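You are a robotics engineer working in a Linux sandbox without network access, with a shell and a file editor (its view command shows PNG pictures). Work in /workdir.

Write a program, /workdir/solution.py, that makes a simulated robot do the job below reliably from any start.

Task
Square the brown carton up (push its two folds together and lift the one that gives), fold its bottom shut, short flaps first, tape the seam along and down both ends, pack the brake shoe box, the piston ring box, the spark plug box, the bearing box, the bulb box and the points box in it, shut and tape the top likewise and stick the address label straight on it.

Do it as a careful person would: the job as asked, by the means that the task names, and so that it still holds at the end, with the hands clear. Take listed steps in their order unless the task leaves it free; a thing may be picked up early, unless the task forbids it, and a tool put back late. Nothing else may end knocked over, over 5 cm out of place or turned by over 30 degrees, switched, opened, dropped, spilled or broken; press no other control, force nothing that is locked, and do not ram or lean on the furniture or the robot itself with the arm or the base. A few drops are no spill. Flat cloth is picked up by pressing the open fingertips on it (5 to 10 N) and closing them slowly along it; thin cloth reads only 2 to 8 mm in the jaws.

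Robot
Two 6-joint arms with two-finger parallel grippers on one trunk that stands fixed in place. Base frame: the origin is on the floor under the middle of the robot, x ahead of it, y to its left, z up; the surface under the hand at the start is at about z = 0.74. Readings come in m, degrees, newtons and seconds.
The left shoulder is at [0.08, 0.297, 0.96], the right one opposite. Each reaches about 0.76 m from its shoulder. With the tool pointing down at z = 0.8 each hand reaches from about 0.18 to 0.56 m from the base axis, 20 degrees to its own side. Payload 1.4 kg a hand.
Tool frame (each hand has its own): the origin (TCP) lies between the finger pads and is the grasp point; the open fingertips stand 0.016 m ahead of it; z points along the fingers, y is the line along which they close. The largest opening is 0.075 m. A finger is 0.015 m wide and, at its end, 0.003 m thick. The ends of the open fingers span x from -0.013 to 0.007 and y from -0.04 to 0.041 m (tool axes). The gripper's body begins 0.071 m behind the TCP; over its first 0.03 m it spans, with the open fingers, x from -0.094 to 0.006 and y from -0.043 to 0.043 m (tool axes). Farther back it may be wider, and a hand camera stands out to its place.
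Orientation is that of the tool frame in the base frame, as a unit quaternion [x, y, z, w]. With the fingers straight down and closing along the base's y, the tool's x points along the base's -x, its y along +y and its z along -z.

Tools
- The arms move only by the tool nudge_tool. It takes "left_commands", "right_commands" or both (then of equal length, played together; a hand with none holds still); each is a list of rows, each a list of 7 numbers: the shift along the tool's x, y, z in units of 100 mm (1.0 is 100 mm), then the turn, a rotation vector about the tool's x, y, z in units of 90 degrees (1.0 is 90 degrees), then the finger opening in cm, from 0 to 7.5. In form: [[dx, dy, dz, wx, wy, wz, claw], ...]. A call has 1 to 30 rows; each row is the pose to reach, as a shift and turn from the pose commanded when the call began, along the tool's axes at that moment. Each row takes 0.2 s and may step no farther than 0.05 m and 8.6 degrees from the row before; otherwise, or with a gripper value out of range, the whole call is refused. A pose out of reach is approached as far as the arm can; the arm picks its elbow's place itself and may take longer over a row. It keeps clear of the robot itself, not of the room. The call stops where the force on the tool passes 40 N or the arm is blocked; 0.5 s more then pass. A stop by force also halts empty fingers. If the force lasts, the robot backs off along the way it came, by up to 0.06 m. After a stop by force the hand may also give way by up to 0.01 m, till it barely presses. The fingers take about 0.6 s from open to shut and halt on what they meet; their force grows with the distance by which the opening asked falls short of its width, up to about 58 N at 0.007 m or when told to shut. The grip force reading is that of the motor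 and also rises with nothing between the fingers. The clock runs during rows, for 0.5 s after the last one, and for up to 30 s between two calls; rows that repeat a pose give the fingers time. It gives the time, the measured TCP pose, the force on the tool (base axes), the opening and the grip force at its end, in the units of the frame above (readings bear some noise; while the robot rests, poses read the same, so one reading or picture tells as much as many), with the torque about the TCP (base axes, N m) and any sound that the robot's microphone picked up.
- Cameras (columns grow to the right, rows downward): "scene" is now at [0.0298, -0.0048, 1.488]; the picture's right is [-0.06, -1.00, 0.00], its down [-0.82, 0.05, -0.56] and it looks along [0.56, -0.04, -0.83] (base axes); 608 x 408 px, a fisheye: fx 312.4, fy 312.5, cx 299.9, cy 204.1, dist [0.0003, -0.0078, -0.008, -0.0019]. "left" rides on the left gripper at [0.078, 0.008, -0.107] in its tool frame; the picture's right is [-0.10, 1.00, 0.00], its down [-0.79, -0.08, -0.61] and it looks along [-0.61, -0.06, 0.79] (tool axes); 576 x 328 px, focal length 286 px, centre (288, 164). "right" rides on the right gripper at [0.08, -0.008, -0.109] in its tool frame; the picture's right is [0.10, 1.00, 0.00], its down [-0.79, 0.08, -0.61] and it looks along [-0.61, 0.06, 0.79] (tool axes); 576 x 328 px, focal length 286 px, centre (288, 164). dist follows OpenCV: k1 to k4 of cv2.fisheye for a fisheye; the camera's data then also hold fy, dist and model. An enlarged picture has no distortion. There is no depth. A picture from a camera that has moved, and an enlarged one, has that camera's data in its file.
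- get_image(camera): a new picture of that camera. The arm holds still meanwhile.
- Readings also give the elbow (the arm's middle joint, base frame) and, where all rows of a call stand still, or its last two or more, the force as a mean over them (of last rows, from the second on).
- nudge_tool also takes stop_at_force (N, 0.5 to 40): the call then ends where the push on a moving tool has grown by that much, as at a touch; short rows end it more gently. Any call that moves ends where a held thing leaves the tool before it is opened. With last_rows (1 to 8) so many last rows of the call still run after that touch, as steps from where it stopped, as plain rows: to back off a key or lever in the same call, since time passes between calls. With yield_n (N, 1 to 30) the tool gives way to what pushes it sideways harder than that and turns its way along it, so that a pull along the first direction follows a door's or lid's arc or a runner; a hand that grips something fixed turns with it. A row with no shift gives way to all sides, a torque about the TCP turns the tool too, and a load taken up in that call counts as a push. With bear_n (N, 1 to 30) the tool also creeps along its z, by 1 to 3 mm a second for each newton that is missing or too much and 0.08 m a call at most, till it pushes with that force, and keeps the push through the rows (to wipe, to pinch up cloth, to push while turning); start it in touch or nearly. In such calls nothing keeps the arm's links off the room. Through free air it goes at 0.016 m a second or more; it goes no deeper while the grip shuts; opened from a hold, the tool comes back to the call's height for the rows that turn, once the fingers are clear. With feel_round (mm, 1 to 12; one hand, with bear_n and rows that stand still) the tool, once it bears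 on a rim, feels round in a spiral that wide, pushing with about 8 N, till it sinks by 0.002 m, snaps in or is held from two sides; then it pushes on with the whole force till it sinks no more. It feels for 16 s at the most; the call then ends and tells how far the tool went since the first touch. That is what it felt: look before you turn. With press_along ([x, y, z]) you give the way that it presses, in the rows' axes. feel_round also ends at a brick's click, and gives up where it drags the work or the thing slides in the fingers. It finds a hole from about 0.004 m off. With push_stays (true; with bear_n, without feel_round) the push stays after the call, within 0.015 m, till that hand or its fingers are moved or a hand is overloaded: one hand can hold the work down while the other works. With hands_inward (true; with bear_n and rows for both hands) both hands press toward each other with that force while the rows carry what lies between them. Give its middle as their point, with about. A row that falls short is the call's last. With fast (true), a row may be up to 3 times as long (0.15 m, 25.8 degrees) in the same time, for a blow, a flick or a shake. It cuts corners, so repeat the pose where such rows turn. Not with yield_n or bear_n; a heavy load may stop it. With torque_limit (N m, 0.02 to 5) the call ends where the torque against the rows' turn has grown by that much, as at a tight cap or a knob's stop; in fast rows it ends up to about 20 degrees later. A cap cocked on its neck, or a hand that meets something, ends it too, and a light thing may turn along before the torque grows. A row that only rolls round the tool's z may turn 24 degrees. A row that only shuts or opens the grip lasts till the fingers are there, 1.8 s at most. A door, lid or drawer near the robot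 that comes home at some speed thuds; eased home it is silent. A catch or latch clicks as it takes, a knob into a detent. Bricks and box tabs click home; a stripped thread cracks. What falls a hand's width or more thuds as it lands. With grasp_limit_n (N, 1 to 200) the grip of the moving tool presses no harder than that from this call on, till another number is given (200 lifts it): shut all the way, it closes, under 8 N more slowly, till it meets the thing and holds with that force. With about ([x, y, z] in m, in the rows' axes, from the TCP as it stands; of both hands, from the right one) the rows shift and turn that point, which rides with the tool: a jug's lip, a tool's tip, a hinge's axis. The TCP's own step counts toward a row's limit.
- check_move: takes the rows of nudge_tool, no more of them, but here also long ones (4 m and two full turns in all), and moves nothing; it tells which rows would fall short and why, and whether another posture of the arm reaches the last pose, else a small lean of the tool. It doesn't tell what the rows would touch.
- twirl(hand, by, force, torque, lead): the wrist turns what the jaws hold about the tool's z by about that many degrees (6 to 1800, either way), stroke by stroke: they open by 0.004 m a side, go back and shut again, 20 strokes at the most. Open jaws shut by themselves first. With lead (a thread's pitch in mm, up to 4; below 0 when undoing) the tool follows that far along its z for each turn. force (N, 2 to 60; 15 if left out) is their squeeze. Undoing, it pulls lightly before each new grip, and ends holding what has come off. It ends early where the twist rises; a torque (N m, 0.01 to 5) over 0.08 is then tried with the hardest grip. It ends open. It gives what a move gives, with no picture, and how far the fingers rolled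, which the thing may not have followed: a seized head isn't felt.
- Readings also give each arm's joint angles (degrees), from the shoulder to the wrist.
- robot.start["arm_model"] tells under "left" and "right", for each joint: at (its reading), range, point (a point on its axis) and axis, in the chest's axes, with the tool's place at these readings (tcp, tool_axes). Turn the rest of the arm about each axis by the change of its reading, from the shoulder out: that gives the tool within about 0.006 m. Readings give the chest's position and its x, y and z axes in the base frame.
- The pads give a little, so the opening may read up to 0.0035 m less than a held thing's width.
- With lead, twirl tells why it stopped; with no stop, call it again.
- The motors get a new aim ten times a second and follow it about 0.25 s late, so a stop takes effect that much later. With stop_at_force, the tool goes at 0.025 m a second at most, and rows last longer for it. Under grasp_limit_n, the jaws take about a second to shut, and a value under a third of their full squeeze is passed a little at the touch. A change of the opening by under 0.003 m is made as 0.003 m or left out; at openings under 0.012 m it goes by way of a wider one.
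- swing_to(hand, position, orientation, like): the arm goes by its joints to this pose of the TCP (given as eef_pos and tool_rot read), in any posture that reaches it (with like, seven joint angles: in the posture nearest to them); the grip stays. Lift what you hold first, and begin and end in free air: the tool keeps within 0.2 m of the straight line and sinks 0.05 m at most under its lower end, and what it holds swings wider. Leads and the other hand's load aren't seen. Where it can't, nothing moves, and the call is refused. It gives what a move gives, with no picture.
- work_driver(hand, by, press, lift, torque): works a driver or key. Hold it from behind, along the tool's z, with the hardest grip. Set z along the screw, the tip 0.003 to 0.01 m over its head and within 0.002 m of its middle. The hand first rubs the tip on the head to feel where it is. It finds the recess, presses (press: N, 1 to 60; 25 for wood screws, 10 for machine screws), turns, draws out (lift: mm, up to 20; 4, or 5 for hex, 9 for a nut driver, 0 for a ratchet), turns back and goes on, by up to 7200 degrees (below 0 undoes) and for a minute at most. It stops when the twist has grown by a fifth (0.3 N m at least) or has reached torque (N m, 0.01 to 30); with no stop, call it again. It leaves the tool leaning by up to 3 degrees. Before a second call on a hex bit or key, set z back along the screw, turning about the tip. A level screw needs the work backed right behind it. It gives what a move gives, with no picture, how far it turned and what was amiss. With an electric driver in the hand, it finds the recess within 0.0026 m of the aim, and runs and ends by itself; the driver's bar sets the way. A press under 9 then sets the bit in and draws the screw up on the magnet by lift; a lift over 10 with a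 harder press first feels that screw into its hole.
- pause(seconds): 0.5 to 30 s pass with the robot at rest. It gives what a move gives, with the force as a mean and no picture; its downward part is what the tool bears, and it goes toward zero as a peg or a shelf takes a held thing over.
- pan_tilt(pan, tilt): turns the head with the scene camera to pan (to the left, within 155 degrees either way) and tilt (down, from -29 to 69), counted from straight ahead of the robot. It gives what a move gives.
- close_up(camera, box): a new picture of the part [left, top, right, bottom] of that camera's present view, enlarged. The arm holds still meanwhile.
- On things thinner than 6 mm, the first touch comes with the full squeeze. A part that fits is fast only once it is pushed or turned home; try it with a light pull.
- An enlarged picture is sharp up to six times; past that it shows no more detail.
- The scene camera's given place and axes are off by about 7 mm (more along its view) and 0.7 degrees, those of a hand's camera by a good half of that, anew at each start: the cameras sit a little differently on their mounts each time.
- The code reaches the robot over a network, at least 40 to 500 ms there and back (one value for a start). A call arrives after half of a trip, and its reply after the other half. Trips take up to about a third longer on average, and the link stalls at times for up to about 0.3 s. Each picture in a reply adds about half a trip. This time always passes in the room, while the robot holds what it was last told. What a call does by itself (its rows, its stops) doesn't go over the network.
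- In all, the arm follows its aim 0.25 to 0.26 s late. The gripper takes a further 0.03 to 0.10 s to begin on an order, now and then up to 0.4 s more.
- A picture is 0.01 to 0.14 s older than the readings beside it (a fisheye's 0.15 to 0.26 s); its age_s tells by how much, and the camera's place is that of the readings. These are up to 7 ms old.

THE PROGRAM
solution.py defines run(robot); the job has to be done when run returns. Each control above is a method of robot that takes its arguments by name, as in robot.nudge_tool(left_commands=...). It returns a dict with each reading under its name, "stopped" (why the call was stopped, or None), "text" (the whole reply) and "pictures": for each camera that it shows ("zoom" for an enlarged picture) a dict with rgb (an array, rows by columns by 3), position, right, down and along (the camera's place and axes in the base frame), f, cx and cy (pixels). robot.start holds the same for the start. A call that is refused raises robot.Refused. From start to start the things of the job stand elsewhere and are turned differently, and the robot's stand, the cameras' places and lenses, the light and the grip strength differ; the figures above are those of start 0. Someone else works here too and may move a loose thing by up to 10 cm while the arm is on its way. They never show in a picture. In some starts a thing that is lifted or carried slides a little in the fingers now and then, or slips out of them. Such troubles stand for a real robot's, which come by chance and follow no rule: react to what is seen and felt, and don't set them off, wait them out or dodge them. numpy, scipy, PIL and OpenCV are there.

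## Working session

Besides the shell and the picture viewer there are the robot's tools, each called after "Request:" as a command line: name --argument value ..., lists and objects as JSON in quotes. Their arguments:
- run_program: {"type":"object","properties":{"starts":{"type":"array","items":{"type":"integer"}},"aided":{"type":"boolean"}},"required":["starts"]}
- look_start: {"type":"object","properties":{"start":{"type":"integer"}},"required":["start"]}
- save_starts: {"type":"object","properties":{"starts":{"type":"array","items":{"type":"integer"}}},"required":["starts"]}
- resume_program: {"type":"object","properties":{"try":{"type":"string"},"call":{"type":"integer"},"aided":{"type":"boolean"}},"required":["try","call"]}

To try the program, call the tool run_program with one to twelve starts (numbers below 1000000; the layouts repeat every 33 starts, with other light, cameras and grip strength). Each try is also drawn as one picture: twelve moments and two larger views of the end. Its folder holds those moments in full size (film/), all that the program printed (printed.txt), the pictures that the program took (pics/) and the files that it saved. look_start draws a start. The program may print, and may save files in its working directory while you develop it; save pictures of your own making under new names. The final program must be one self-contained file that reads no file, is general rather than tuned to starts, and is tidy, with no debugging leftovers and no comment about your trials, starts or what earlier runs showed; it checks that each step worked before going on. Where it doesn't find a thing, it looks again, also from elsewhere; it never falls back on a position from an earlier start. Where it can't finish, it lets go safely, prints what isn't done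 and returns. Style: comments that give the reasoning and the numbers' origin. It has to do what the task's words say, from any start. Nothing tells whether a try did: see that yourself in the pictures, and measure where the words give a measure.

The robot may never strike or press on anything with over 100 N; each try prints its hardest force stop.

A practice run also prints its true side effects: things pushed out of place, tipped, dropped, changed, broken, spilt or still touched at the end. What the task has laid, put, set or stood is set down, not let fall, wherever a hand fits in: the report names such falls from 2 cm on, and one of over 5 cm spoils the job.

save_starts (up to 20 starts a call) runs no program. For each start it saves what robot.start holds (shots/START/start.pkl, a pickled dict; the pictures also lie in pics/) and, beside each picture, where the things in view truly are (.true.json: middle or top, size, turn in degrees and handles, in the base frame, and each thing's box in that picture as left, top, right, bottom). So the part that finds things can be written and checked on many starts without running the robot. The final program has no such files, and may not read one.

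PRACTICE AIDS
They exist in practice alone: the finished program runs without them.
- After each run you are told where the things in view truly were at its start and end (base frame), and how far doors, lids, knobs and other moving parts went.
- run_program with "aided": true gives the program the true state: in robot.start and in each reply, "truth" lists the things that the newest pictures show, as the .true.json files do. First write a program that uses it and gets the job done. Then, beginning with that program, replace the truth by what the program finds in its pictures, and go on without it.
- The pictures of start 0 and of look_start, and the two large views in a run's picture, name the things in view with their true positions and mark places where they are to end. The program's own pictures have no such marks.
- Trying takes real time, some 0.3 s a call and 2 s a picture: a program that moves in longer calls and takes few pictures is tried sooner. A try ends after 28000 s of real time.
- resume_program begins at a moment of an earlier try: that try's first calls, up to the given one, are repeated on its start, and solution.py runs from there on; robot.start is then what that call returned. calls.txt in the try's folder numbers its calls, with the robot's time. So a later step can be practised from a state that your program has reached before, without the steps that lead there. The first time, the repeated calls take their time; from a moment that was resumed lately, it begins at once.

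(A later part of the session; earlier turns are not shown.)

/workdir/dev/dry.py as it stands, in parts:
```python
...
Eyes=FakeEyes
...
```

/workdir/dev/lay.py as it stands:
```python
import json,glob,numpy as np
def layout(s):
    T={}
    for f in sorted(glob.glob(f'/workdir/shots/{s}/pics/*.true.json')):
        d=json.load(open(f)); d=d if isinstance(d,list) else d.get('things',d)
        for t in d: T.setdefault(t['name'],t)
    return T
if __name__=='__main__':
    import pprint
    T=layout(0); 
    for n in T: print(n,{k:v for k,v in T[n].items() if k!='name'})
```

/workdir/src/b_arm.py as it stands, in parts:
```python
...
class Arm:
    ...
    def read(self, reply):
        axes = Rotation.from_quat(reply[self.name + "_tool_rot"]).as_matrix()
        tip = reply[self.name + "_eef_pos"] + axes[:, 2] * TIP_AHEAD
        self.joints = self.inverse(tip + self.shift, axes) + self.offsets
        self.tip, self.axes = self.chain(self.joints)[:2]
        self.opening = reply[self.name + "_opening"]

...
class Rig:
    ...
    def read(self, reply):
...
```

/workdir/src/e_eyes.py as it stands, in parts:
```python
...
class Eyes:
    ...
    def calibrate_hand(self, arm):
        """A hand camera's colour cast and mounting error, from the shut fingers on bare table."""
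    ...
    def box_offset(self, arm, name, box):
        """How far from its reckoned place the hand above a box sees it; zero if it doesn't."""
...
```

```bash
cd /workdir && sed -n 215,390p src/e_eyes.py
```

```text
        """For the left flap and the right. The outline doesn't tell, as the camera sees them
        nearly edge on. Shut, they are brighter than the gap between them: by 0.5 or more in the
        logarithm."""
        view = self.view(carton.at(0, 0, 0), 0.4)
        square = grid(np.linspace(0, 0.06, 8), np.linspace(-0.015, 0.015, 8), [0]).T @ carton.axes.T
        points = vec(*(carton.at(0, along, -CARD) + square for along in (0, 0.07, -0.07)))
        light = np.median(view.sample(view.light, points), 1)
        card = view.sample(view.mask("card"), points[1:]).mean(1)
        return (light[1:] > light[0] + 0.2) & (card > 0.6)

    def seam_taped(self, carton):
        """Whether the seam is redder than the card beside it, all along. Even where it glares, the
        tape has 0.07 more in log(R/G)."""
        view = self.view(carton.at(0, 0, 0), 0.4)
        line = carton.at(0, 0, CARD) + np.linspace(-0.09, 0.09, 10)[:, None] * carton.axes[:, 1]
        seam, beside = (
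            np.median([view.sample(view.chroma[..., 0], line[None] + side * x * carton.axes[:, 0])
                       for side, x in product((-1, 1), across)], 0)
            for across in ((0.002, 0.007, 0.012), (0.045, 0.05, 0.055)))
        return (seam > beside + 0.035).all()

    def fit_box(self, view, name, guess, in_sight=0.15, ways=(X, Y)):
        """A box fitted by turning a guess and shifting it these ways, and how well it stands out
        from the table around it; that counts only if such a share of it is in sight."""
        def posed(p):
            return Block(guess.centre + p[:-1] @ ways, guess.axes @ rot(Z, p[-1]), guess.half)

        colour = BOXES[name][0]
        foreign = view.mask("wood", "card", *(c for c in BRIGHT_COLOURS if c != colour))
        if colour in ("orange", "yellow"):  # glare on their tops gives them the carton's colour
            foreign &= ~(view.mask("card") & (view.light > view.table_light() + 0.1))
        foreign = cv2.morphologyEx(foreign.astype(np.uint8), cv2.MORPH_OPEN,
                                   view.brush(guess.centre, 0.004))  # print is not table
        weights = (1.0 - 2 * foreign) * ~view.hidden
        scales = vec(*[0.006] * len(ways), 10)
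        box = posed(view.fit(weights, lambda p: posed(p).parts(), 0 * scales, scales, 1e-4)[0])
        outline = view.draw([box.corners()]) > 0
        around = view.draw([replace(box, half=box.half + 0.006).corners()]) > 0
        inside, around = outline & ~view.hidden, around & ~outline & ~view.hidden
        if (inside.sum() <= in_sight * outline.sum() or not around.any()
                or view.mask(colour)[inside].mean() < 0.12):
            return 0, box
        return weights[inside].mean() - weights[around].clip(0).mean(), box

    def box_in(self, view, name):
        """The best of the patches that have a box's colour, fitted."""
        colour, size = BOXES[name]
        found = [(0, None)]
        for patch in view.patches(view.mask(colour) & ~view.hidden, 0.0003, most=0.012):
            points = view.locate(patch, TABLE + 0.7 * size[2])
            middle = points.mean(0)
            if (-0.01 < middle[0] - self.edge < 0.55 and middle[1] < self.wall + STATION
                    and self.card.gap(np.r_[middle, 0]) > 0):
                guesses = [lying(middle, long_way(points) + turn, size / 2) for turn in (0, 45, 90)]
                found += [self.fit_box(view, name, guess, in_sight=0.55) for guess in guesses]
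        return max(found, key=lambda f: f[0])

    def beside(self, others, point, size):
        """A view in which the carton and the white parts of other things count as hidden."""
        view = self.view(point, size)
        for thing in (self.card, *others):
            colour = "card" if isinstance(thing, (Tube, Carton)) else "grey"
            view.hidden |= view.mask(colour) & (cv2.dilate(view.draw(thing.parts()), None) > 0)
        return view

    def box(self, name, guess, others):
        """A box on the table near where it was, or None."""
        quality, box = self.fit_box(self.beside(others, guess.centre, 0.22), name, guess)
        if quality < 0.75:
            quality, box = self.box_in(self.beside(others, guess.centre, 0.42), name)
            if quality > 0.6:
                quality, box = self.fit_box(self.beside(others, box.centre, 0.22), name, box)
        return box if quality > 0.6 else None

    def box_offset(self, arm, name, box):
        """How far from its reckoned place the hand above a box sees it; zero if it doesn't."""
        view = self.hand_view(arm)
        fingers = placed(hand_spheres(arm.opening, arm.side)[:FINGER_SPHERES], arm.tip, arm.axes)
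        view.hidden = cv2.dilate(view.draw([fingers[::2, :3], fingers[1::2, :3]]),
                                 view.brush(arm.tip, 0.008)) > 0
        ways = frame(box.centre - view.position, arm.axes[:, 1]).T
        guesses = [replace(box, centre=box.centre + aside * ways[1]) for aside in (0, 0.02, -0.02)]
        quality, seen = max((self.fit_box(view, name, guess, ways=ways) for guess in guesses),
                            key=lambda f: f[0])
        return (seen.centre - box.centre) * (quality > 0.6)

    def boxes(self, names, others):
        """Those of the named boxes that lie anywhere on the table."""
        views = [self.beside(others, vec(0.5, y, TABLE), 0.6) for y in (0.38, 0.05)]
        found = {}
        for name in names:
            quality, box = max((self.box_in(view, name) for view in views), key=lambda f: f[0])
            if quality > 0.55 and (box := self.box(name, box, others)):
                found[name] = box
        return found

    def gun(self, near):
        """The gun lying on the table. Its roll is the widest patch of red and orange."""
        view = self.view(near, 0.56)
        colour = view.mask("red", "orange")
        depth = cv2.distanceTransform(cv2.dilate(colour.astype(np.uint8), np.ones((3, 3))),
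                                      cv2.DIST_L2, 3)
        roll = view.locate(vec(*np.unravel_index(depth.argmax(), depth.shape)[::-1]), Gun.HEIGHT)
        weights = np.where(view.hidden, 0, 2.0 * colour - 1)

        def posed(p):
            return Gun(vec(p[0], p[1], Gun.HEIGHT) - rot(Z, p[2]) @ Gun.ROLL, rot(Z, p[2]))

        yaw = max(range(-180, 180, 5),
                  key=lambda a: (weights * view.draw(posed((*roll[:2], a)).parts())).sum())
        p, score = view.fit(weights, lambda p: posed(p).parts(), (*roll[:2], yaw),
                            (0.005, 0.005, 3))
        area = view.draw(posed(p).parts())
        return posed(p) if score > max(0.8 * area[~view.hidden].sum(), 0.25 * area.sum()) else None

    def held_gun(self, arm, held):
        """The gun in the hand, in tool axes. It may have swivelled between the pads, and the
        wrist's error shifts it along the seam; its height is known best, and is left as it is.
        What counts is the roller, so only the tape that runs to it is fitted."""
        def posed(p):
            axes = held.axes @ rot(Y, p[1])
            return Gun(held.at(Gun.GRIP + p[0] * Y) - axes @ Gun.GRIP, axes)

        def band(p):
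            return [arm.tip + posed(p).band() @ arm.axes.T]

        view = self.view(arm.contact(), 0.24)
        weights = 2.0 * view.mask("orange") - 1
        p = max(grid([0], range(-24, 25, 3)).T, key=lambda p: (weights * view.draw(band(p))).sum())
        for radius in (0.07, 0.045):
            near = view.cover(np.r_[arm.tip + arm.axes @ posed(p).at(Gun.ROLLER), 0][None], radius)
            p, score = view.fit(weights * near, band, p, (0.005, 2), 2e-3)
        return posed(p) if score > 0.6 * view.draw(band(p))[near].sum() else None

    def clutter(self, known):
        """Blocks round whatever else lies on the left part of the table."""
        view = self.view(vec(0.45, 0.45, TABLE), 0.8)
        own = cv2.dilate(view.draw([part for thing in known for part in thing.parts()]),
                         view.brush(vec(0.45, 0.45, TABLE), 0.025))
        xs, ys = np.arange(self.edge + 0.02, self.edge + 0.45, 0.004), np.arange(0.3, 0.75, 0.004)
        points = grid(xs, ys, [TABLE]).T.reshape(len(xs), len(ys), 3)
        other = view.sample(~(view.mask("wood") | view.hidden | (own > 0)), points).astype(np.uint8)
        other = cv2.dilate(cv2.erode(other, np.ones((2, 2))), np.ones((5, 5)))
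        count, labels = cv2.connectedComponents(other)
        ends = [(points[labels == k].min(0), points[labels == k].max(0)) for k in range(1, count)
                if (labels == k).sum() > 60]
        return [lying((low + high) / 2, 0, (high - low) / 2 + 0.025 * Z) for low, high in ends]

    def label(self, near, height, size=0.3):
        """The label lying level at a height: a patch of its size, brighter than the carton."""
        view = self.view(vec(near[0], near[1], height), size)
        paper = (view.mask("grey") | view.white) & (view.draw(self.card.parts()) == 0)
        found = [(0, None)]

        def posed(p):
            return Block(vec(p[0], p[1], height), rot(Z, p[2]), LABEL_HALF)

        for level in (0.5, 0.7, 0.9):  # log brightness above the table; the paper has 0.9 to 1.2
            bright = paper & (view.light > view.table_light() + level)
            bright = cv2.morphologyEx(bright.astype(np.uint8), cv2.MORPH_CLOSE,
                                      view.brush(near, 0.008)) > 0  # wider than the print
            for patch in view.patches(bright, 0.004, most=0.014):
                points = view.locate(patch, height)
                x, y, _ = points.mean(0)
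                if y < self.wall + 0.04 or not 0 < x - self.edge < 0.55:  # the walls are pale too
                    continue
                p, score = view.fit(2.0 * bright - 1, lambda p: [posed(p).corners()],
                                    (x, y, long_way(points)), (0.003, 0.003, 3))
                found.append((score / max(len(patch), view.draw([posed(p).corners()]).sum()),
                              posed(p)))
        quality, label = max(found, key=lambda f: f[0])
        return label if quality > 0.75 else None
```

```bash
cd /workdir && ls runs | tail -30; grep -a "=====\|PRINT" runs/131_start98/log.txt | cut -c1-160 | head -60
```

```text
128_start77
128_start78
128_start79
128_start80
128_start81
128_start82
128_start83
128_start84
128_start85
128_start86
129_start83
130_start83
131_start87
131_start88
131_start89
131_start90
131_start91
131_start92
131_start93
131_start94
131_start95
131_start96
131_start97
131_start98
132_start98
133_start87
134_start54
134_start87
134_start90
134_start95
  0    0.0 ===== 0 looking over the table real 0
 74  132.1 ===== 1 making room real 137
158  321.9 PRINT the points box is not in the hand; trying again
188  378.1 ===== 2 squaring the carton real 328
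221  466.8 ===== 3 standing it on its top real 407
241  513.6 ===== 4 folding the short bottom flaps real 449
266  558.8 ===== 5 folding the long bottom flaps real 487
307  665.0 ===== 6 taping the bottom real 573
415  896.0 ===== 7 laying the carton down real 810
450  984.0 ===== 8 standing it upright real 871
467 1022.2 ===== 9 packing the boxes real 900
529 1161.0 PRINT the points box is out of reach; trying again
536 1169.4 PRINT the points box is out of reach; trying again
543 1177.8 PRINT the points box is out of reach; trying again
550 1186.3 PRINT the points box is out of reach; trying again
557 1194.7 PRINT the points box is out of reach; trying again
561 1203.2 ===== 9 packing the boxes real 1035
564 1203.2 PRINT the points box is out of reach; trying again
571 1211.6 PRINT the points box is out of reach; trying again
578 1220.0 PRINT the points box is out of reach; trying again
585 1228.4 PRINT the points box is out of reach; trying again
592 1236.8 PRINT the points box is out of reach; trying again
596 1245.1 ===== 9 packing the boxes real 1068
599 1245.1 PRINT the points box is out of reach; trying again
606 1253.5 PRINT the points box is out of reach; trying again
613 1262.0 PRINT the points box is out of reach; trying again
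620 1270.6 PRINT the points box is out of reach; trying again
627 1279.1 PRINT the points box is out of reach; trying again
631 1287.6 ===== 9 packing the boxes real 1100
634 1287.6 PRINT the points box is out of reach; trying again
641 1296.2 PRINT the points box is out of reach; trying again
648 1304.6 PRINT the points box is out of reach; trying again
655 1313.0 PRINT the points box is out of reach; trying again
662 1321.5 PRINT the points box is out of reach; trying again
666 1329.9 ===== 9 packing the boxes real 1133
669 1329.9 PRINT the points box is out of reach; trying again
676 1338.3 PRINT the points box is out of reach; trying again
683 1346.7 PRINT the points box is out of reach; trying again
690 1355.1 PRINT the points box is out of reach; trying again
697 1363.5 PRINT Stopped: the points box is out of reach. Not done: packing the boxes, folding the short top flaps, folding the long top flaps, taping the top, 
```

```bash
cd /workdir/dev && cat dry.py; cat mk.py; cat rep.py
```

```text
exec(open('base.py').read())
from lay import layout
import traceback
STIFFNESS=STIFFNESS*1e6
def quat(R): return Rotation.from_matrix(R).as_quat()
class Robot:
    class Refused(Exception): pass
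    def __init__(s):
        s.P={'left':(vec(.2994,.2535,.9553),DOWN,.075),'right':(vec(.272,-.022,.956),DOWN,.075)}; s.t=0; s.calls=0; s.pics=0; s.start=s.reply(); s.hook=None
    def reply(s):
        r=dict(stopped=None,text='heard: rip, snap' if getattr(s,'snap',0) else 'heard: rip',t=s.t)
        for h,(p,R,o) in s.P.items(): r[h+'_eef_pos']=p; r[h+'_tool_rot']=quat(R); r[h+'_opening']=o
        return r
    def pause(s,seconds): s.t+=seconds; return s.reply()
    def nudge_tool(s,left_commands=None,right_commands=None,**k):
        C={h:np.array(c) for h,c in(('left',left_commands),('right',right_commands)) if c}; P0=dict(s.P); s.calls+=1
        for i in range(len(next(iter(C.values())))):
            for h,c in C.items():
                p,R,_=P0[h]; n=(p+R@c[i,:3]*.1,R@turned(c[i,3:6]*90),c[i,6]/100)
                assert norm(n[0]-s.P[h][0])<.05 and norm(turn_between(n[1],s.P[h][1]))<8.6,(h,i,norm(n[0]-s.P[h][0]))
                s.P[h]=n[:2]+(max(n[2],W.get(h,0)),)
            s.t+=.2; s.hook(C)
        s.t+=.7; return s.reply()
W={}; LASTN=[0]
class FakeEyes:
    def __init__(s,rig): s.head={'position':vec(.03,0,1.488)}; s.edge,s.wall=EDGE,WALLY; s.card=lying((EDGE+.6,WALLY+.55),0,vec(.1,.2,.17))
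    def seek(s,what,f,*a): robot.pics+=1; return f(*a)
    def balance(s): return True
    def room(s): return True
    def carton(s,g,o=()): return g[0] if bench.carton else TUBE
    def gun(s,near): return bench.items.get(GUN,GUN0)
    def held_gun(s,a,h): return h
    def short_flaps_down(s,c): return np.ones(2,bool)
    def seam_taped(s,c): return True
    def label(s,near,h,size=0):
        held=bench.right.load and bench.right.load.name==LABEL
        if held: s.taken=True
        taken=getattr(s,'taken',False)
        if h==LABEL_HEIGHT: return None if taken else LABEL0
        return Block(label_spot(bench.carton,0,0),rot(Z,bench.carton.yaw+90),LABEL_HALF) if taken and not held else None
    def boxes(s,names,c): return {n:BX[n] for n in names}
    def box(s,n,g,c): robot.pics+=1; return g
    def clutter(s,k): return [lying((EDGE+.22,WALLY+1.08+.1),0,vec(.18,.1,.025))]
    exposure=Eyes.exposure
    def fingertip(s,arm):
        NOTE.append('%.0f'%(s.exposure(arm,arm.joints)*1e3))
        robot.pics+=1
        class V:
            def remount(s,m): pass
            def project(s,t): return vec(0,0)
            def scale(s,t): return 1
        return V(),vec(0,0)
Eyes=FakeEyes
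_lift,_lg,_sv,_cal,_pd,_tb,_tu=Bench.lift,Bench.let_go,Arm.solve,calibrate,Bench.put_down,take_box,turn_box
def lift(b,arm,load,f): LASTN[0]=load.name; W[arm.name]=load.width-.002; _lift(b,arm,load,f)
def let_go(b,arm,o): W.pop(arm.name,0); _lg(b,arm,o)
def put_down(b,arm,t): NOTE.append('>%.2f,%.2f'%tuple(t.centre[:2])); _pd(b,arm,t)
Bench.lift,Bench.let_go,Bench.put_down=lift,let_go,put_down
def calibrate(b):
    if not os.environ.get('C'): return
    _cal(b)
    for a in b.arms: a.calibrate(np.zeros(6),np.zeros(3))
def take_box(b,arm,name,g): NOTE.append('%s:%s(%d,%d%s)'%(arm.name[0],name[:3],g.tilt,g.inset*1e3,',l%d,s%d'%(g.lean,g.skew) if g.lean or g.skew else '')); _tb(b,arm,name,g)
def turn_box(b,name):
    r=_tu(b,name); NOTE.append(('TURN ' if r else 'STUCK ')+name[:3]); return r
_tt=touch_table
_ho=hold_out
def hold_out(b,a,n):
    r=_ho(b,a,n); NOTE.append('H%.2f,%.2f,%.0f'%(*a.tip[:2],np.degrees(np.arccos(min(1,-a.axes[2,2])))) if r else 'H-'); return r
def touch_table(b,a,x):
    r=_tt(b,a,x)
    if not r: NOTE.append('notouch')
    return r
def solve(s,tip,axes):
    q=_sv(s,tip,axes); t,a=s.chain(q)[:2]; l=norm(turn_between(a,axes))
    if l>M.get('lean',(2,))[0]: M['lean']=(round(l),s.name,tip.round(2).tolist(),'miss %.0f'%(norm(t-tip)*1e3))
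    return q
Arm.solve=solve
_roll=Seam.roll
def roll(s,along,above,lean=0,forward=0,down=0,**k):
    _roll(s,along,above,lean,forward,down,**k)
    if forward==1.6 and above>0.009: s.along+=0.006
    if down and along>0.12: s.above-=0.015
    if along>0.22: s.rig.heard.append('snap')
Seam.roll=roll
def hook(C):
    S={}
    for a in bench.arms:
        p,R,o=robot.P[a.name]; S[a]=a.spheres(a.inverse(p+R[:,2]*.016,R),round(o,3))
    G={'arms':apart(S[bench.left],S[bench.right]).min()}
    for a in bench.arms:
        if a.name in C:
            for n,t in [('wall',bench.fixtures[0])]+list(zip(('card','clutter'),bench.fixtures[1:]))+[('feeder',bench.feeder)]*bool(bench.feeder)+[(n[:3] if n!=GUN else 'gun',b) for n,t in bench.items.items() for b in t.blocks() if not(a.load and a.load.name==n or W.get(a.name) and n==LASTN[0])]:
                G[a.name[0]+n]=min(G.get(a.name[0]+n,9),t.gap(S[a]).min())
    for n,g in G.items():
        if g<M.get(n,.004 if n!='arms' else .01): M[n]=round(g,3)
STANDS=json.load(open('stands.json'))
quiet=os.environ.get('Q'); last=int(os.environ.get('N',99))
for st in map(int,sys.argv[1:]):
    T=layout(st); EDGE,WALLY=STANDS[str(st)]; t=T.get('brown carton')
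    if t: TUBE=Tube(vec(*t['centre'][:2],0),t['yaw']+90,0)
    else: TUBE=Tube(vec(EDGE+.18,WALLY+.56,0),0,0)
    t=T.get('red tape gun',dict(centre=[EDGE+.212,WALLY+.225],yaw=5)); GUN0=Gun(vec(*t['centre'][:2],Gun.HEIGHT),rot(Z,t['yaw']))
    t=T.get('address label',dict(centre=[EDGE+.29,WALLY+.1,.815],yaw=-90)); LABEL0=Block(vec(*t['centre']),rot(Z,t['yaw']+90),LABEL_HALF)
    BX={n:lying(T[n]['centre'],T[n]['yaw'],BOXES[n][1]/2) for n in BOXES}
    robot=Robot(); robot.hook=hook; bench=Bench(robot); W.clear(); print('== start',st,EDGE,WALLY)
    for k,(what,step) in enumerate(STEPS[:last]):
        if os.environ.get('B') and k>1:
            if k!=9: continue
            bench.carton=packing_place(bench)
        M={}; NOTE=[]; t0=time.time()
        try: step(bench)
        except Trouble as e: print('  ',what,'TROUBLE',e,NOTE); break
        if step in(make_room,pack): M={k:v for k,v in M.items() if k=='lean' or v<-.001}
        if step is not make_room: M={k:v for k,v in M.items() if not (step in(tape,return_gun) and k=='rgun' and v>-.006)}
        if not quiet or M or NOTE: print('  ',what,'t=%d calls=%d pics=%d cpu %.0f'%(robot.t,robot.calls,robot.pics,time.time()-t0) if not quiet else '',{k:(v if k=='lean' else float(v)) for k,v in M.items()},*NOTE)
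"""mk.py [last|+n] [run:first ...]: build solution.py with the wrapper; 'final' builds it plain"""
import os,sys,glob,pickle,zlib,base64
src=''.join(open(f).read() for f in sorted(glob.glob('/workdir/src/[a-w]_*.py'))); a=sys.argv[1:]
if a[:1]!=['final']:
    last=a[0] if a else '99'; sts={}
    for x in a[1:]:
        run,first=x.split(':'); first,_,at=first.partition('@'); first=int(first); d=sorted(glob.glob(f'/workdir/runs/{run}*'))[0]
        ck=pickle.load(open(f'{d}/ck{first:02d}.pkl','rb'))
        t=[float(l.split()[1]) for l in open(d+'/log.txt') if f'===== {first} ' in l][0]
        if at:
            f=open(d+'/eyes.pkl','rb')
            while (r:=pickle.load(f))['n']<int(at): pass
            ck=(r['n'],r['state']); t=[float(l.split()[1]) for l in open(d+'/log.txt') if l.split()[:1]==[str(r['n'])]][0]
        sts[t]=(first,first+int(last) if last[0]=='+' else int(last),base64.b64encode(zlib.compress(pickle.dumps(ck))).decode()); print(os.path.basename(d),'resume at call',ck[0])
    if os.environ.get('X'): src+=open(os.environ['X']).read()
    src+=f'\nTRACE={os.environ.get("TRACE","").split()}\nFIRST,LAST,TRIES,STATES=0,{int(last)},{os.environ.get("TR",0)},{sts!r}\n'+open('/workdir/dev/wrap.py').read()
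open('/workdir/solution.py','w').write(src); compile(src,'s','exec')
"""replay of recorded vision calls"""
exec(open('/workdir/dev/base.py').read())
def thaw(o):
    if isinstance(o, tuple) and o[0] == '@': return globals()[o[1]](**thaw(o[2]))
    if isinstance(o, dict): return {k: thaw(v) for k, v in o.items()}
    if isinstance(o, list): return [thaw(v) for v in o]
    return o
def records(run):
    d=glob.glob(f'/workdir/runs/{run}*')[0]; f=open(d+'/eyes.pkl','rb'); out=[]
    while True:
        try: r=pickle.load(f)
        except EOFError: return out
        r['dir']=d; r['state']=thaw(r['state']); r['args']=thaw(r['args']); r['result']=thaw(r['result']); out.append(r)
@lru_cache
def sums(d): return {int(cv2.imread(f).sum()):f for f in glob.glob(d+'/pics/*zoom*.png')}
def pic(r,n): return loadpic(sums(r['dir'])[n] if n>1e5 else sorted(glob.glob(r['dir']+'/pics/*zoom*.png'))[-1])
def viewof(r,k=-1,shrink=2):
    n,h=r['views'][k]; e=r['state']['eyes']; v=View(pic(r,n),e['mount'],e['cast'],shrink); v.hidden=np.unpackbits(h)[:v.hidden.size].reshape(v.shape)>0; return v
def bench_of(r):
    class Rb:
        class Refused(Exception): pass
        start=dict(text='',**{h+k:v for h,y in(('left',.25),('right',-.25)) for k,v in (('_eef_pos',vec(.3,y,.95)),('_tool_rot',[0,1,0,0]),('_opening',.075))})
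    b=Bench(Rb); st=r['state']
    for k,o in dict(bench=b,eyes=b.eyes,left=b.left,right=b.right).items(): vars(o).update(st[k])
    return b
```

```bash
cd /workdir && dev/m 131_start98 74 188 | cut -c1-170 | tail -75
```

```text
121 l [.653 -.035 .751] e[1 0 0] o56.7 
122 l [.645 -.031 .799] e[-6 4 -27] o56.7 
124 l [.345 .446 .777] e[0 2 1] o56.7 
125 l [.344 .445 .776] e[-1 1 0] o56.7 
126 l [.346 .445 .753] e[0 1 0] o56.7 
127 l [.346 .444 .751] e[1 1 2] o56.7 
128 l [.346 .444 .75] e[1 1 1] 
129 l [.343 .439 .822] e[-2 -4 -7] 
131 piston ring box (array([.349, .434, .749]), -53)
131 > shift_box points box
132 points box (array([.771, .188, .752]), 78)
132 > carry_box points box
132 > take_box points box
134 points box (array([.77 , .188, .752]), 78)
135 l [.773 .19 .805] e[3 3 13] 
136 l [.772 .19 .797] e[1 2 5] 
137 l [.77 .187 .791] e[0 -1 -1] 
138 l [.776 .188 .782] e[5 0 30] 
139 l [.777 .189 .782] e[6 1 30] 
140 l [.776 .19 .783] e[5 2 31] r3 
141 l [.767 .189 .781] e[-4 1 -11] 
142 l [.771 .191 .789] e[-3 -4 -3] 
143 l [.774 .194 .796] e[0 0 4] 
144 l [.774 .194 .796] e[1 0 4] 
145 l [.774 .194 .796] e[1 0 4] 
146 l [.775 .194 .797] e[2 0 5] 
147 l [.778 .194 .783] e[5 0 31] 
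148 l [.778 .195 .783] e[5 0 31] 
149 l [.778 .195 .783] e[4 1 31] 
150 l [.768 .195 .779] e[-5 0 -13] 
151 l [.765 .185 .781] e[-3 4 -11] 
152 l [.765 .181 .784] e[-3 0 -8] 
153 l [.767 .181 .792] e[-1 0 0] 
154 l [.771 .18 .77] e[3 -1 18] 
155 l [.773 .18 .768] e[5 -1 16] 
156 l [.769 .181 .755] e[1 0 3] 
157 l [.768 .182 .752] e[0 0 0] 
158 l [.768 .182 .752] e[0 0 0] 
158 PRINT the points box is not in the hand; trying again
159 l [.768 .182 .752] e[0 1 0] r [.496 -.302 1.138] e[0 0 0] 
160 l [.749 .187 .773] e[-3 0 -10] 
161 l [.734 .191 .803] e[-3 -3 -11] 
162 l [.722 .198 .837] e[0 -3 -9] 
165 > shift_box points box
166 points box (array([.78 , .158, .752]), 99)
166 > carry_box points box
166 > carry_box points box
166 > turn_box points box
166 > shift_box brake shoe box
167 brake shoe box (array([.606, .328, .758]), -57)
167 > carry_box brake shoe box
167 > take_box brake shoe box
169 brake shoe box (array([.606, .327, .758]), -58)
170 l [0.6 .344 .807] e[2 3 9] 
171 l [.597 .341 .797] e[-1 1 -1] 
172 l [0.6 .341 .762] e[2 1 4] 
173 l [.598 .341 .757] e[0 0 -1] 
174 l [0.6 .341 .756] e[2 1 -2] o52.0 
175 l [.586 .339 .804] e[-12 -1 -29] r3 o51.2 
177 l [.556 .388 .785] e[-3 -3 3] o51.2 
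178 l [.552 .388 .774] e[-7 -3 -8] o51.2 
179 l [.561 .391 .782] e[2 0 0] o51.2 
180 l [.561 .391 .782] e[2 0 0] o51.2 
181 l [.561 .391 .782] e[2 0 0] o51.2 
182 l [.559 .391 .762] e[0 0 3] o51.2 
183 l [.56 .392 .758] e[1 1 4] o51.2 
184 l [.563 .392 .758] e[4 1 3] 
185 l [.56 .391 .827] e[1 0 -8] 
187 brake shoe box (array([.578, .395, .758]), 15)
187 > shift_box points box
188 points box (array([.779, .158, .752]), 98)
188 > carry_box points box
188 > carry_box points box
188 > turn_box points box
188 ===== 2 squaring the carton real 328
```

```bash
cd /workdir && cat src/k_run.py; cat dev/ed.py; cat src/j_label.py
```

```text
# -------------------------------------------------------------------------------------------- job

STEPS = (
    ("looking over the table", get_ready),
    ("making room", make_room),
    ("squaring the carton", square),
    ("standing it on its top", stand_on_top),
    ("folding the short bottom flaps", fold_short_flaps),
    ("folding the long bottom flaps", fold_long_flaps),
    ("taping the bottom", tape),
    ("laying the carton down", lay_down),
    ("standing it upright", stand_upright),
    ("packing the boxes", pack),
    ("folding the short top flaps", fold_short_flaps),
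    ("folding the long top flaps", fold_long_flaps),
    ("taping the top", tape),
    ("sticking on the label", stick_label),
    ("putting the tape gun back", return_gun),
)


def run(robot):
    bench = Bench(robot)
    for number, (_, step) in enumerate(STEPS):
        try:
            bench.attempt(step)
        except Trouble as trouble:
            print(f"Stopped: {trouble}. Not done:", ", ".join(what for what, _ in STEPS[number:]))
            with suppress(Trouble, robot.Refused):
                bench.back_off()
            return
    print("Done.")
def sub(f,a,b,n=1):
    f='/workdir/src/'+[g for g in __import__('os').listdir('/workdir/src') if g.startswith(f+'_')][0] if len(f)==1 else f
    s=open(f).read(); assert s.count(a)>=1,(f,a); open(f,'w').write(s.replace(a,b) if n==0 else s.replace(a,b,n))
def cut(f,a,b,new):
    f='/workdir/src/'+[g for g in __import__('os').listdir('/workdir/src') if g.startswith(f+'_')][0] if len(f)==1 else f
    s=open(f).read(); i=s.index(a); j=s.index(b,i) if b else len(s); open(f,'w').write(s[:i]+new+s[j:])
# ------------------------------------------------------------------------------------------ label

LABEL_INSET = 0.04  # from the label's middle to the fingertips, on its free end
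LABEL_BEARING = 32  # over the carton, the right hand can hold its fingers nearly level this way


def label_spot(carton, along, above):
    """A point over the half of the top that is to bear the label, the one nearer the right arm."""
    return carton.at(-0.028, along, above)


def see_top(bench):
    """The shut carton. Its two ends are alike; take it with its y axis towards the robot."""
    carton = bench.see_carton()
    carton.yaw = 145 + wrap(carton.yaw - 145, 180)
    return carton


def drawn_off(label):
    """How far the hand draws the label: up and back along it, but never much towards the wall."""
    return 0.12 * Z - 0.1 * heading(min(yaw_of(label), 10))


def label_grasp(bench, swing):
    """Find the label. The jaws go above and below the end that overhangs the feeder, the fingers
    dipping as little as may be and swung aside for reach: gives that grasp and its swing, which
    is kept near the given one."""
    eyes = bench.eyes
    label = bench.label = eyes.seek("the label", eyes.label, bench.label.centre, LABEL_HEIGHT)
    bench.feeder = feeder_of(label)
    inwards = label.axes[:, 0]
    tip = label.centre - LABEL_INSET * inwards
    swings, dips = grid(range(-65, 11, 5), (30, 34, 38))
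    axes = label.axes @ rot(Y, dips) @ rot(Z, swings) @ frame(X, Z)
    ease = np.min([bench.ease(bench.right, tip + by, axes, bench.things(bench.feeder), 0.03)
                   for by in (0, -0.035 * inwards, drawn_off(label))], 0)
    if ease.max() < 0:
        raise Trouble("the hand can't get at the label")
    merit = np.interp(ease, (0, 0.2, 2), (-0.5, 0.2, 2), left=-np.inf)
    best = np.argmax(merit - 0.02 * abs(swings - swing) - 0.05 * dips)
    return Goal(tip, axes[best], 0.022), swings[best]


def take_label(bench):
    """Turn the carton to suit the grasp, pinch the label and draw it off its feeder."""
    rig, arm, eyes = bench.rig, bench.right, bench.eyes
    _, swing = label_grasp(bench, 0)
    slide(bench, replace(bench.carton, centre=np.maximum(bench.spot, 0.43 * X),
                         yaw=90 + LABEL_BEARING - swing))
    grasp, label = label_grasp(bench, swing)[0], bench.label
    inwards = label.axes[:, 0]
    bench.go({arm: grasp.moved(0.06 * Z - 0.035 * inwards, jaws=0.03)})
    rig.move({arm: grasp.moved(-0.035 * inwards, jaws=0.03)}, step=0.015)
    rig.settle(arm)
    for back in (0, 0.005, 0.01):
        for _ in range(2):
            rig.move({arm: grasp.moved(-back * inwards)}, step=0.008, hold=1)
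            arm.correct()
        with suppress(Trouble):  # the call is stopped if the jaws slip off the feeder's lip
            rig.grip([arm], 20)
            if arm.opening < 0.003:  # or else they have the lip as well
                break
        rig.release([arm], grasp.jaws)
    else:
        rig.move({arm: grasp.moved(-0.035 * inwards)}, step=0.008)
        raise Trouble("the label can't be taken without its feeder")
    arm.load = Load(LABEL, Block(0.03 * Z, grasp.axes.T @ label.axes, vec(0.055, 0.04, 0.03)))
    rig.move({arm: arm.aim.moved(drawn_off(label))}, step=0.008)
    bench.rest(arm)
    if (seen := eyes.label(label.centre, LABEL_HEIGHT)) and not shifted(label, seen, 0.04, 20):
        arm.load = None
        raise Trouble("the label has stayed on its feeder")


def on_label(carton, along, above, force=0):
    return Goal(label_spot(carton, along, above), tilted(-45, 45, -60), 0, -force * Z)


def lay_label(bench):
    """Lay the label on the top, its long side along the seam; the left hand pins it there."""
    rig, left, right, carton = bench.rig, bench.left, bench.right, see_top(bench)
    axes = rot(Z, carton.yaw - 90) @ right.load.thing.axes.T

    def lay(along, above):
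        return Goal(label_spot(carton, along, above), axes)

    bench.approach({right: lay(0.025, 0.095)})
    # The free end droops and touches first; the hand comes down along the arc of the paper.
    rig.move({right: [lay(0.025, 0.07), lay(0.035, 0.05), lay(0.045, 0.025), lay(0.05, 0.01)]},
             step=0.008, hold=1)
    right.load = None
    try:
        bench.go({left: on_label(carton, -0.035, 0.05)})
        rig.move({left: [on_label(carton, -0.035, 0.003, force) for force in (0, 5)]},
                 step=0.01, hold=2)
    finally:
        bench.let_go(right, 0.01)
    rig.move({right: lay(0.085, 0.014)}, step=0.005)
    rig.move({right: lay(0.15, 0.05)}, step=0.012)
    bench.rest(right)
    rig.move({left: [on_label(carton, -0.035, above) for above in (0.003, 0.06)]}, step=0.01)
    bench.rest()


def stick_label(bench):
    """Take the label, lay it and press it on, going on from wherever an earlier go has left off."""
    rig, left, eyes = bench.rig, bench.left, bench.eyes
    if not bench.right.load and not eyes.label(bench.see_carton().centre, bench.carton.top + CARD):
        take_label(bench)
    if bench.right.load:
        lay_label(bench)
    carton = see_top(bench)
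    label = eyes.seek("the label", eyes.label, carton.centre, carton.top + CARD)
    middle = (label.centre - carton.centre) @ carton.axes[:, 1]
    bench.approach({left: on_label(carton, middle, 0.05)})
    for along in middle + vec(0, 0.04, -0.04):  # spot by spot; wiping would drag the label along
        stages = ((0.02, 0), (0.003, 0), (0.003, 6))
        rig.move({left: [on_label(carton, along, *stage) for stage in stages]}, step=0.01, hold=2)
        rig.move({left: [on_label(carton, along, *stage) for stage in stages[1::-1]]}, step=0.01)
    rig.move({left: left.aim.moved(0.04 * Z)})
    bench.rest()
    label = eyes.seek("the label", eyes.label, carton.centre, carton.top + CARD)
    if abs(wrap(yaw_of(label) - carton.yaw, 90)) > 8:
        print("The label is not straight.")
```

```bash
cd /workdir/dev && python - <<'E'
s=open('dry.py').read()
s=s.replace("    exposure=Eyes.exposure\n","    exposure=Eyes.exposure\n    def box_offset(s,a,n,b): return np.zeros(3)\n    def calibrate_hand(s,a): pass\n")
open('dry.py','w').write(s)
E
mkdir -p /tmp/dry; cp -r /workdir/src /tmp/dry/src_before
(B=1 Q=1 python dry.py $(seq 0 16) > /tmp/dry/a0.txt 2>&1 &) ; B=1 Q=1 timeout 570 python dry.py $(seq 17 32) > /tmp/dry/a1.txt 2>&1; sleep 5; tail -3 /tmp/dry/a0.txt /tmp/dry/a1.txt | cut -c1-300
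```

```text
tail: option used in invalid context -- 3
```

```bash
cd /workdir/dev && pgrep -f dry.py; grep -c "== start" /tmp/dry/a0.txt /tmp/dry/a1.txt; grep -h -A2 "start 32" /tmp/dry/a1.txt | cut -c1-400; grep -h "TROUBLE\|STUCK\|Error" /tmp/dry/a?.txt | cut -c1-300
```

```text
/tmp/dry/a0.txt:17
/tmp/dry/a1.txt:16
== start 32 0.293 -0.633
   making room  {'lpoi': -0.009, 'lbra': -0.006} l:spa(-2,40) >0.42,0.38 l:bea(2,22) >0.47,0.32 r:pis(38,22) >0.44,0.23 l:pis(-2,22) >0.33,0.38 l:poi(56,9) >0.65,0.24
   packing the boxes  {'lean': (12, 'left', [0.36, 0.1, 0.97], 'miss 0')} l:bul(10,20) l:spa(20,22) l:bra(25,26) l:poi(30,18) l:bea(0,20) l:pis(0,20)
```

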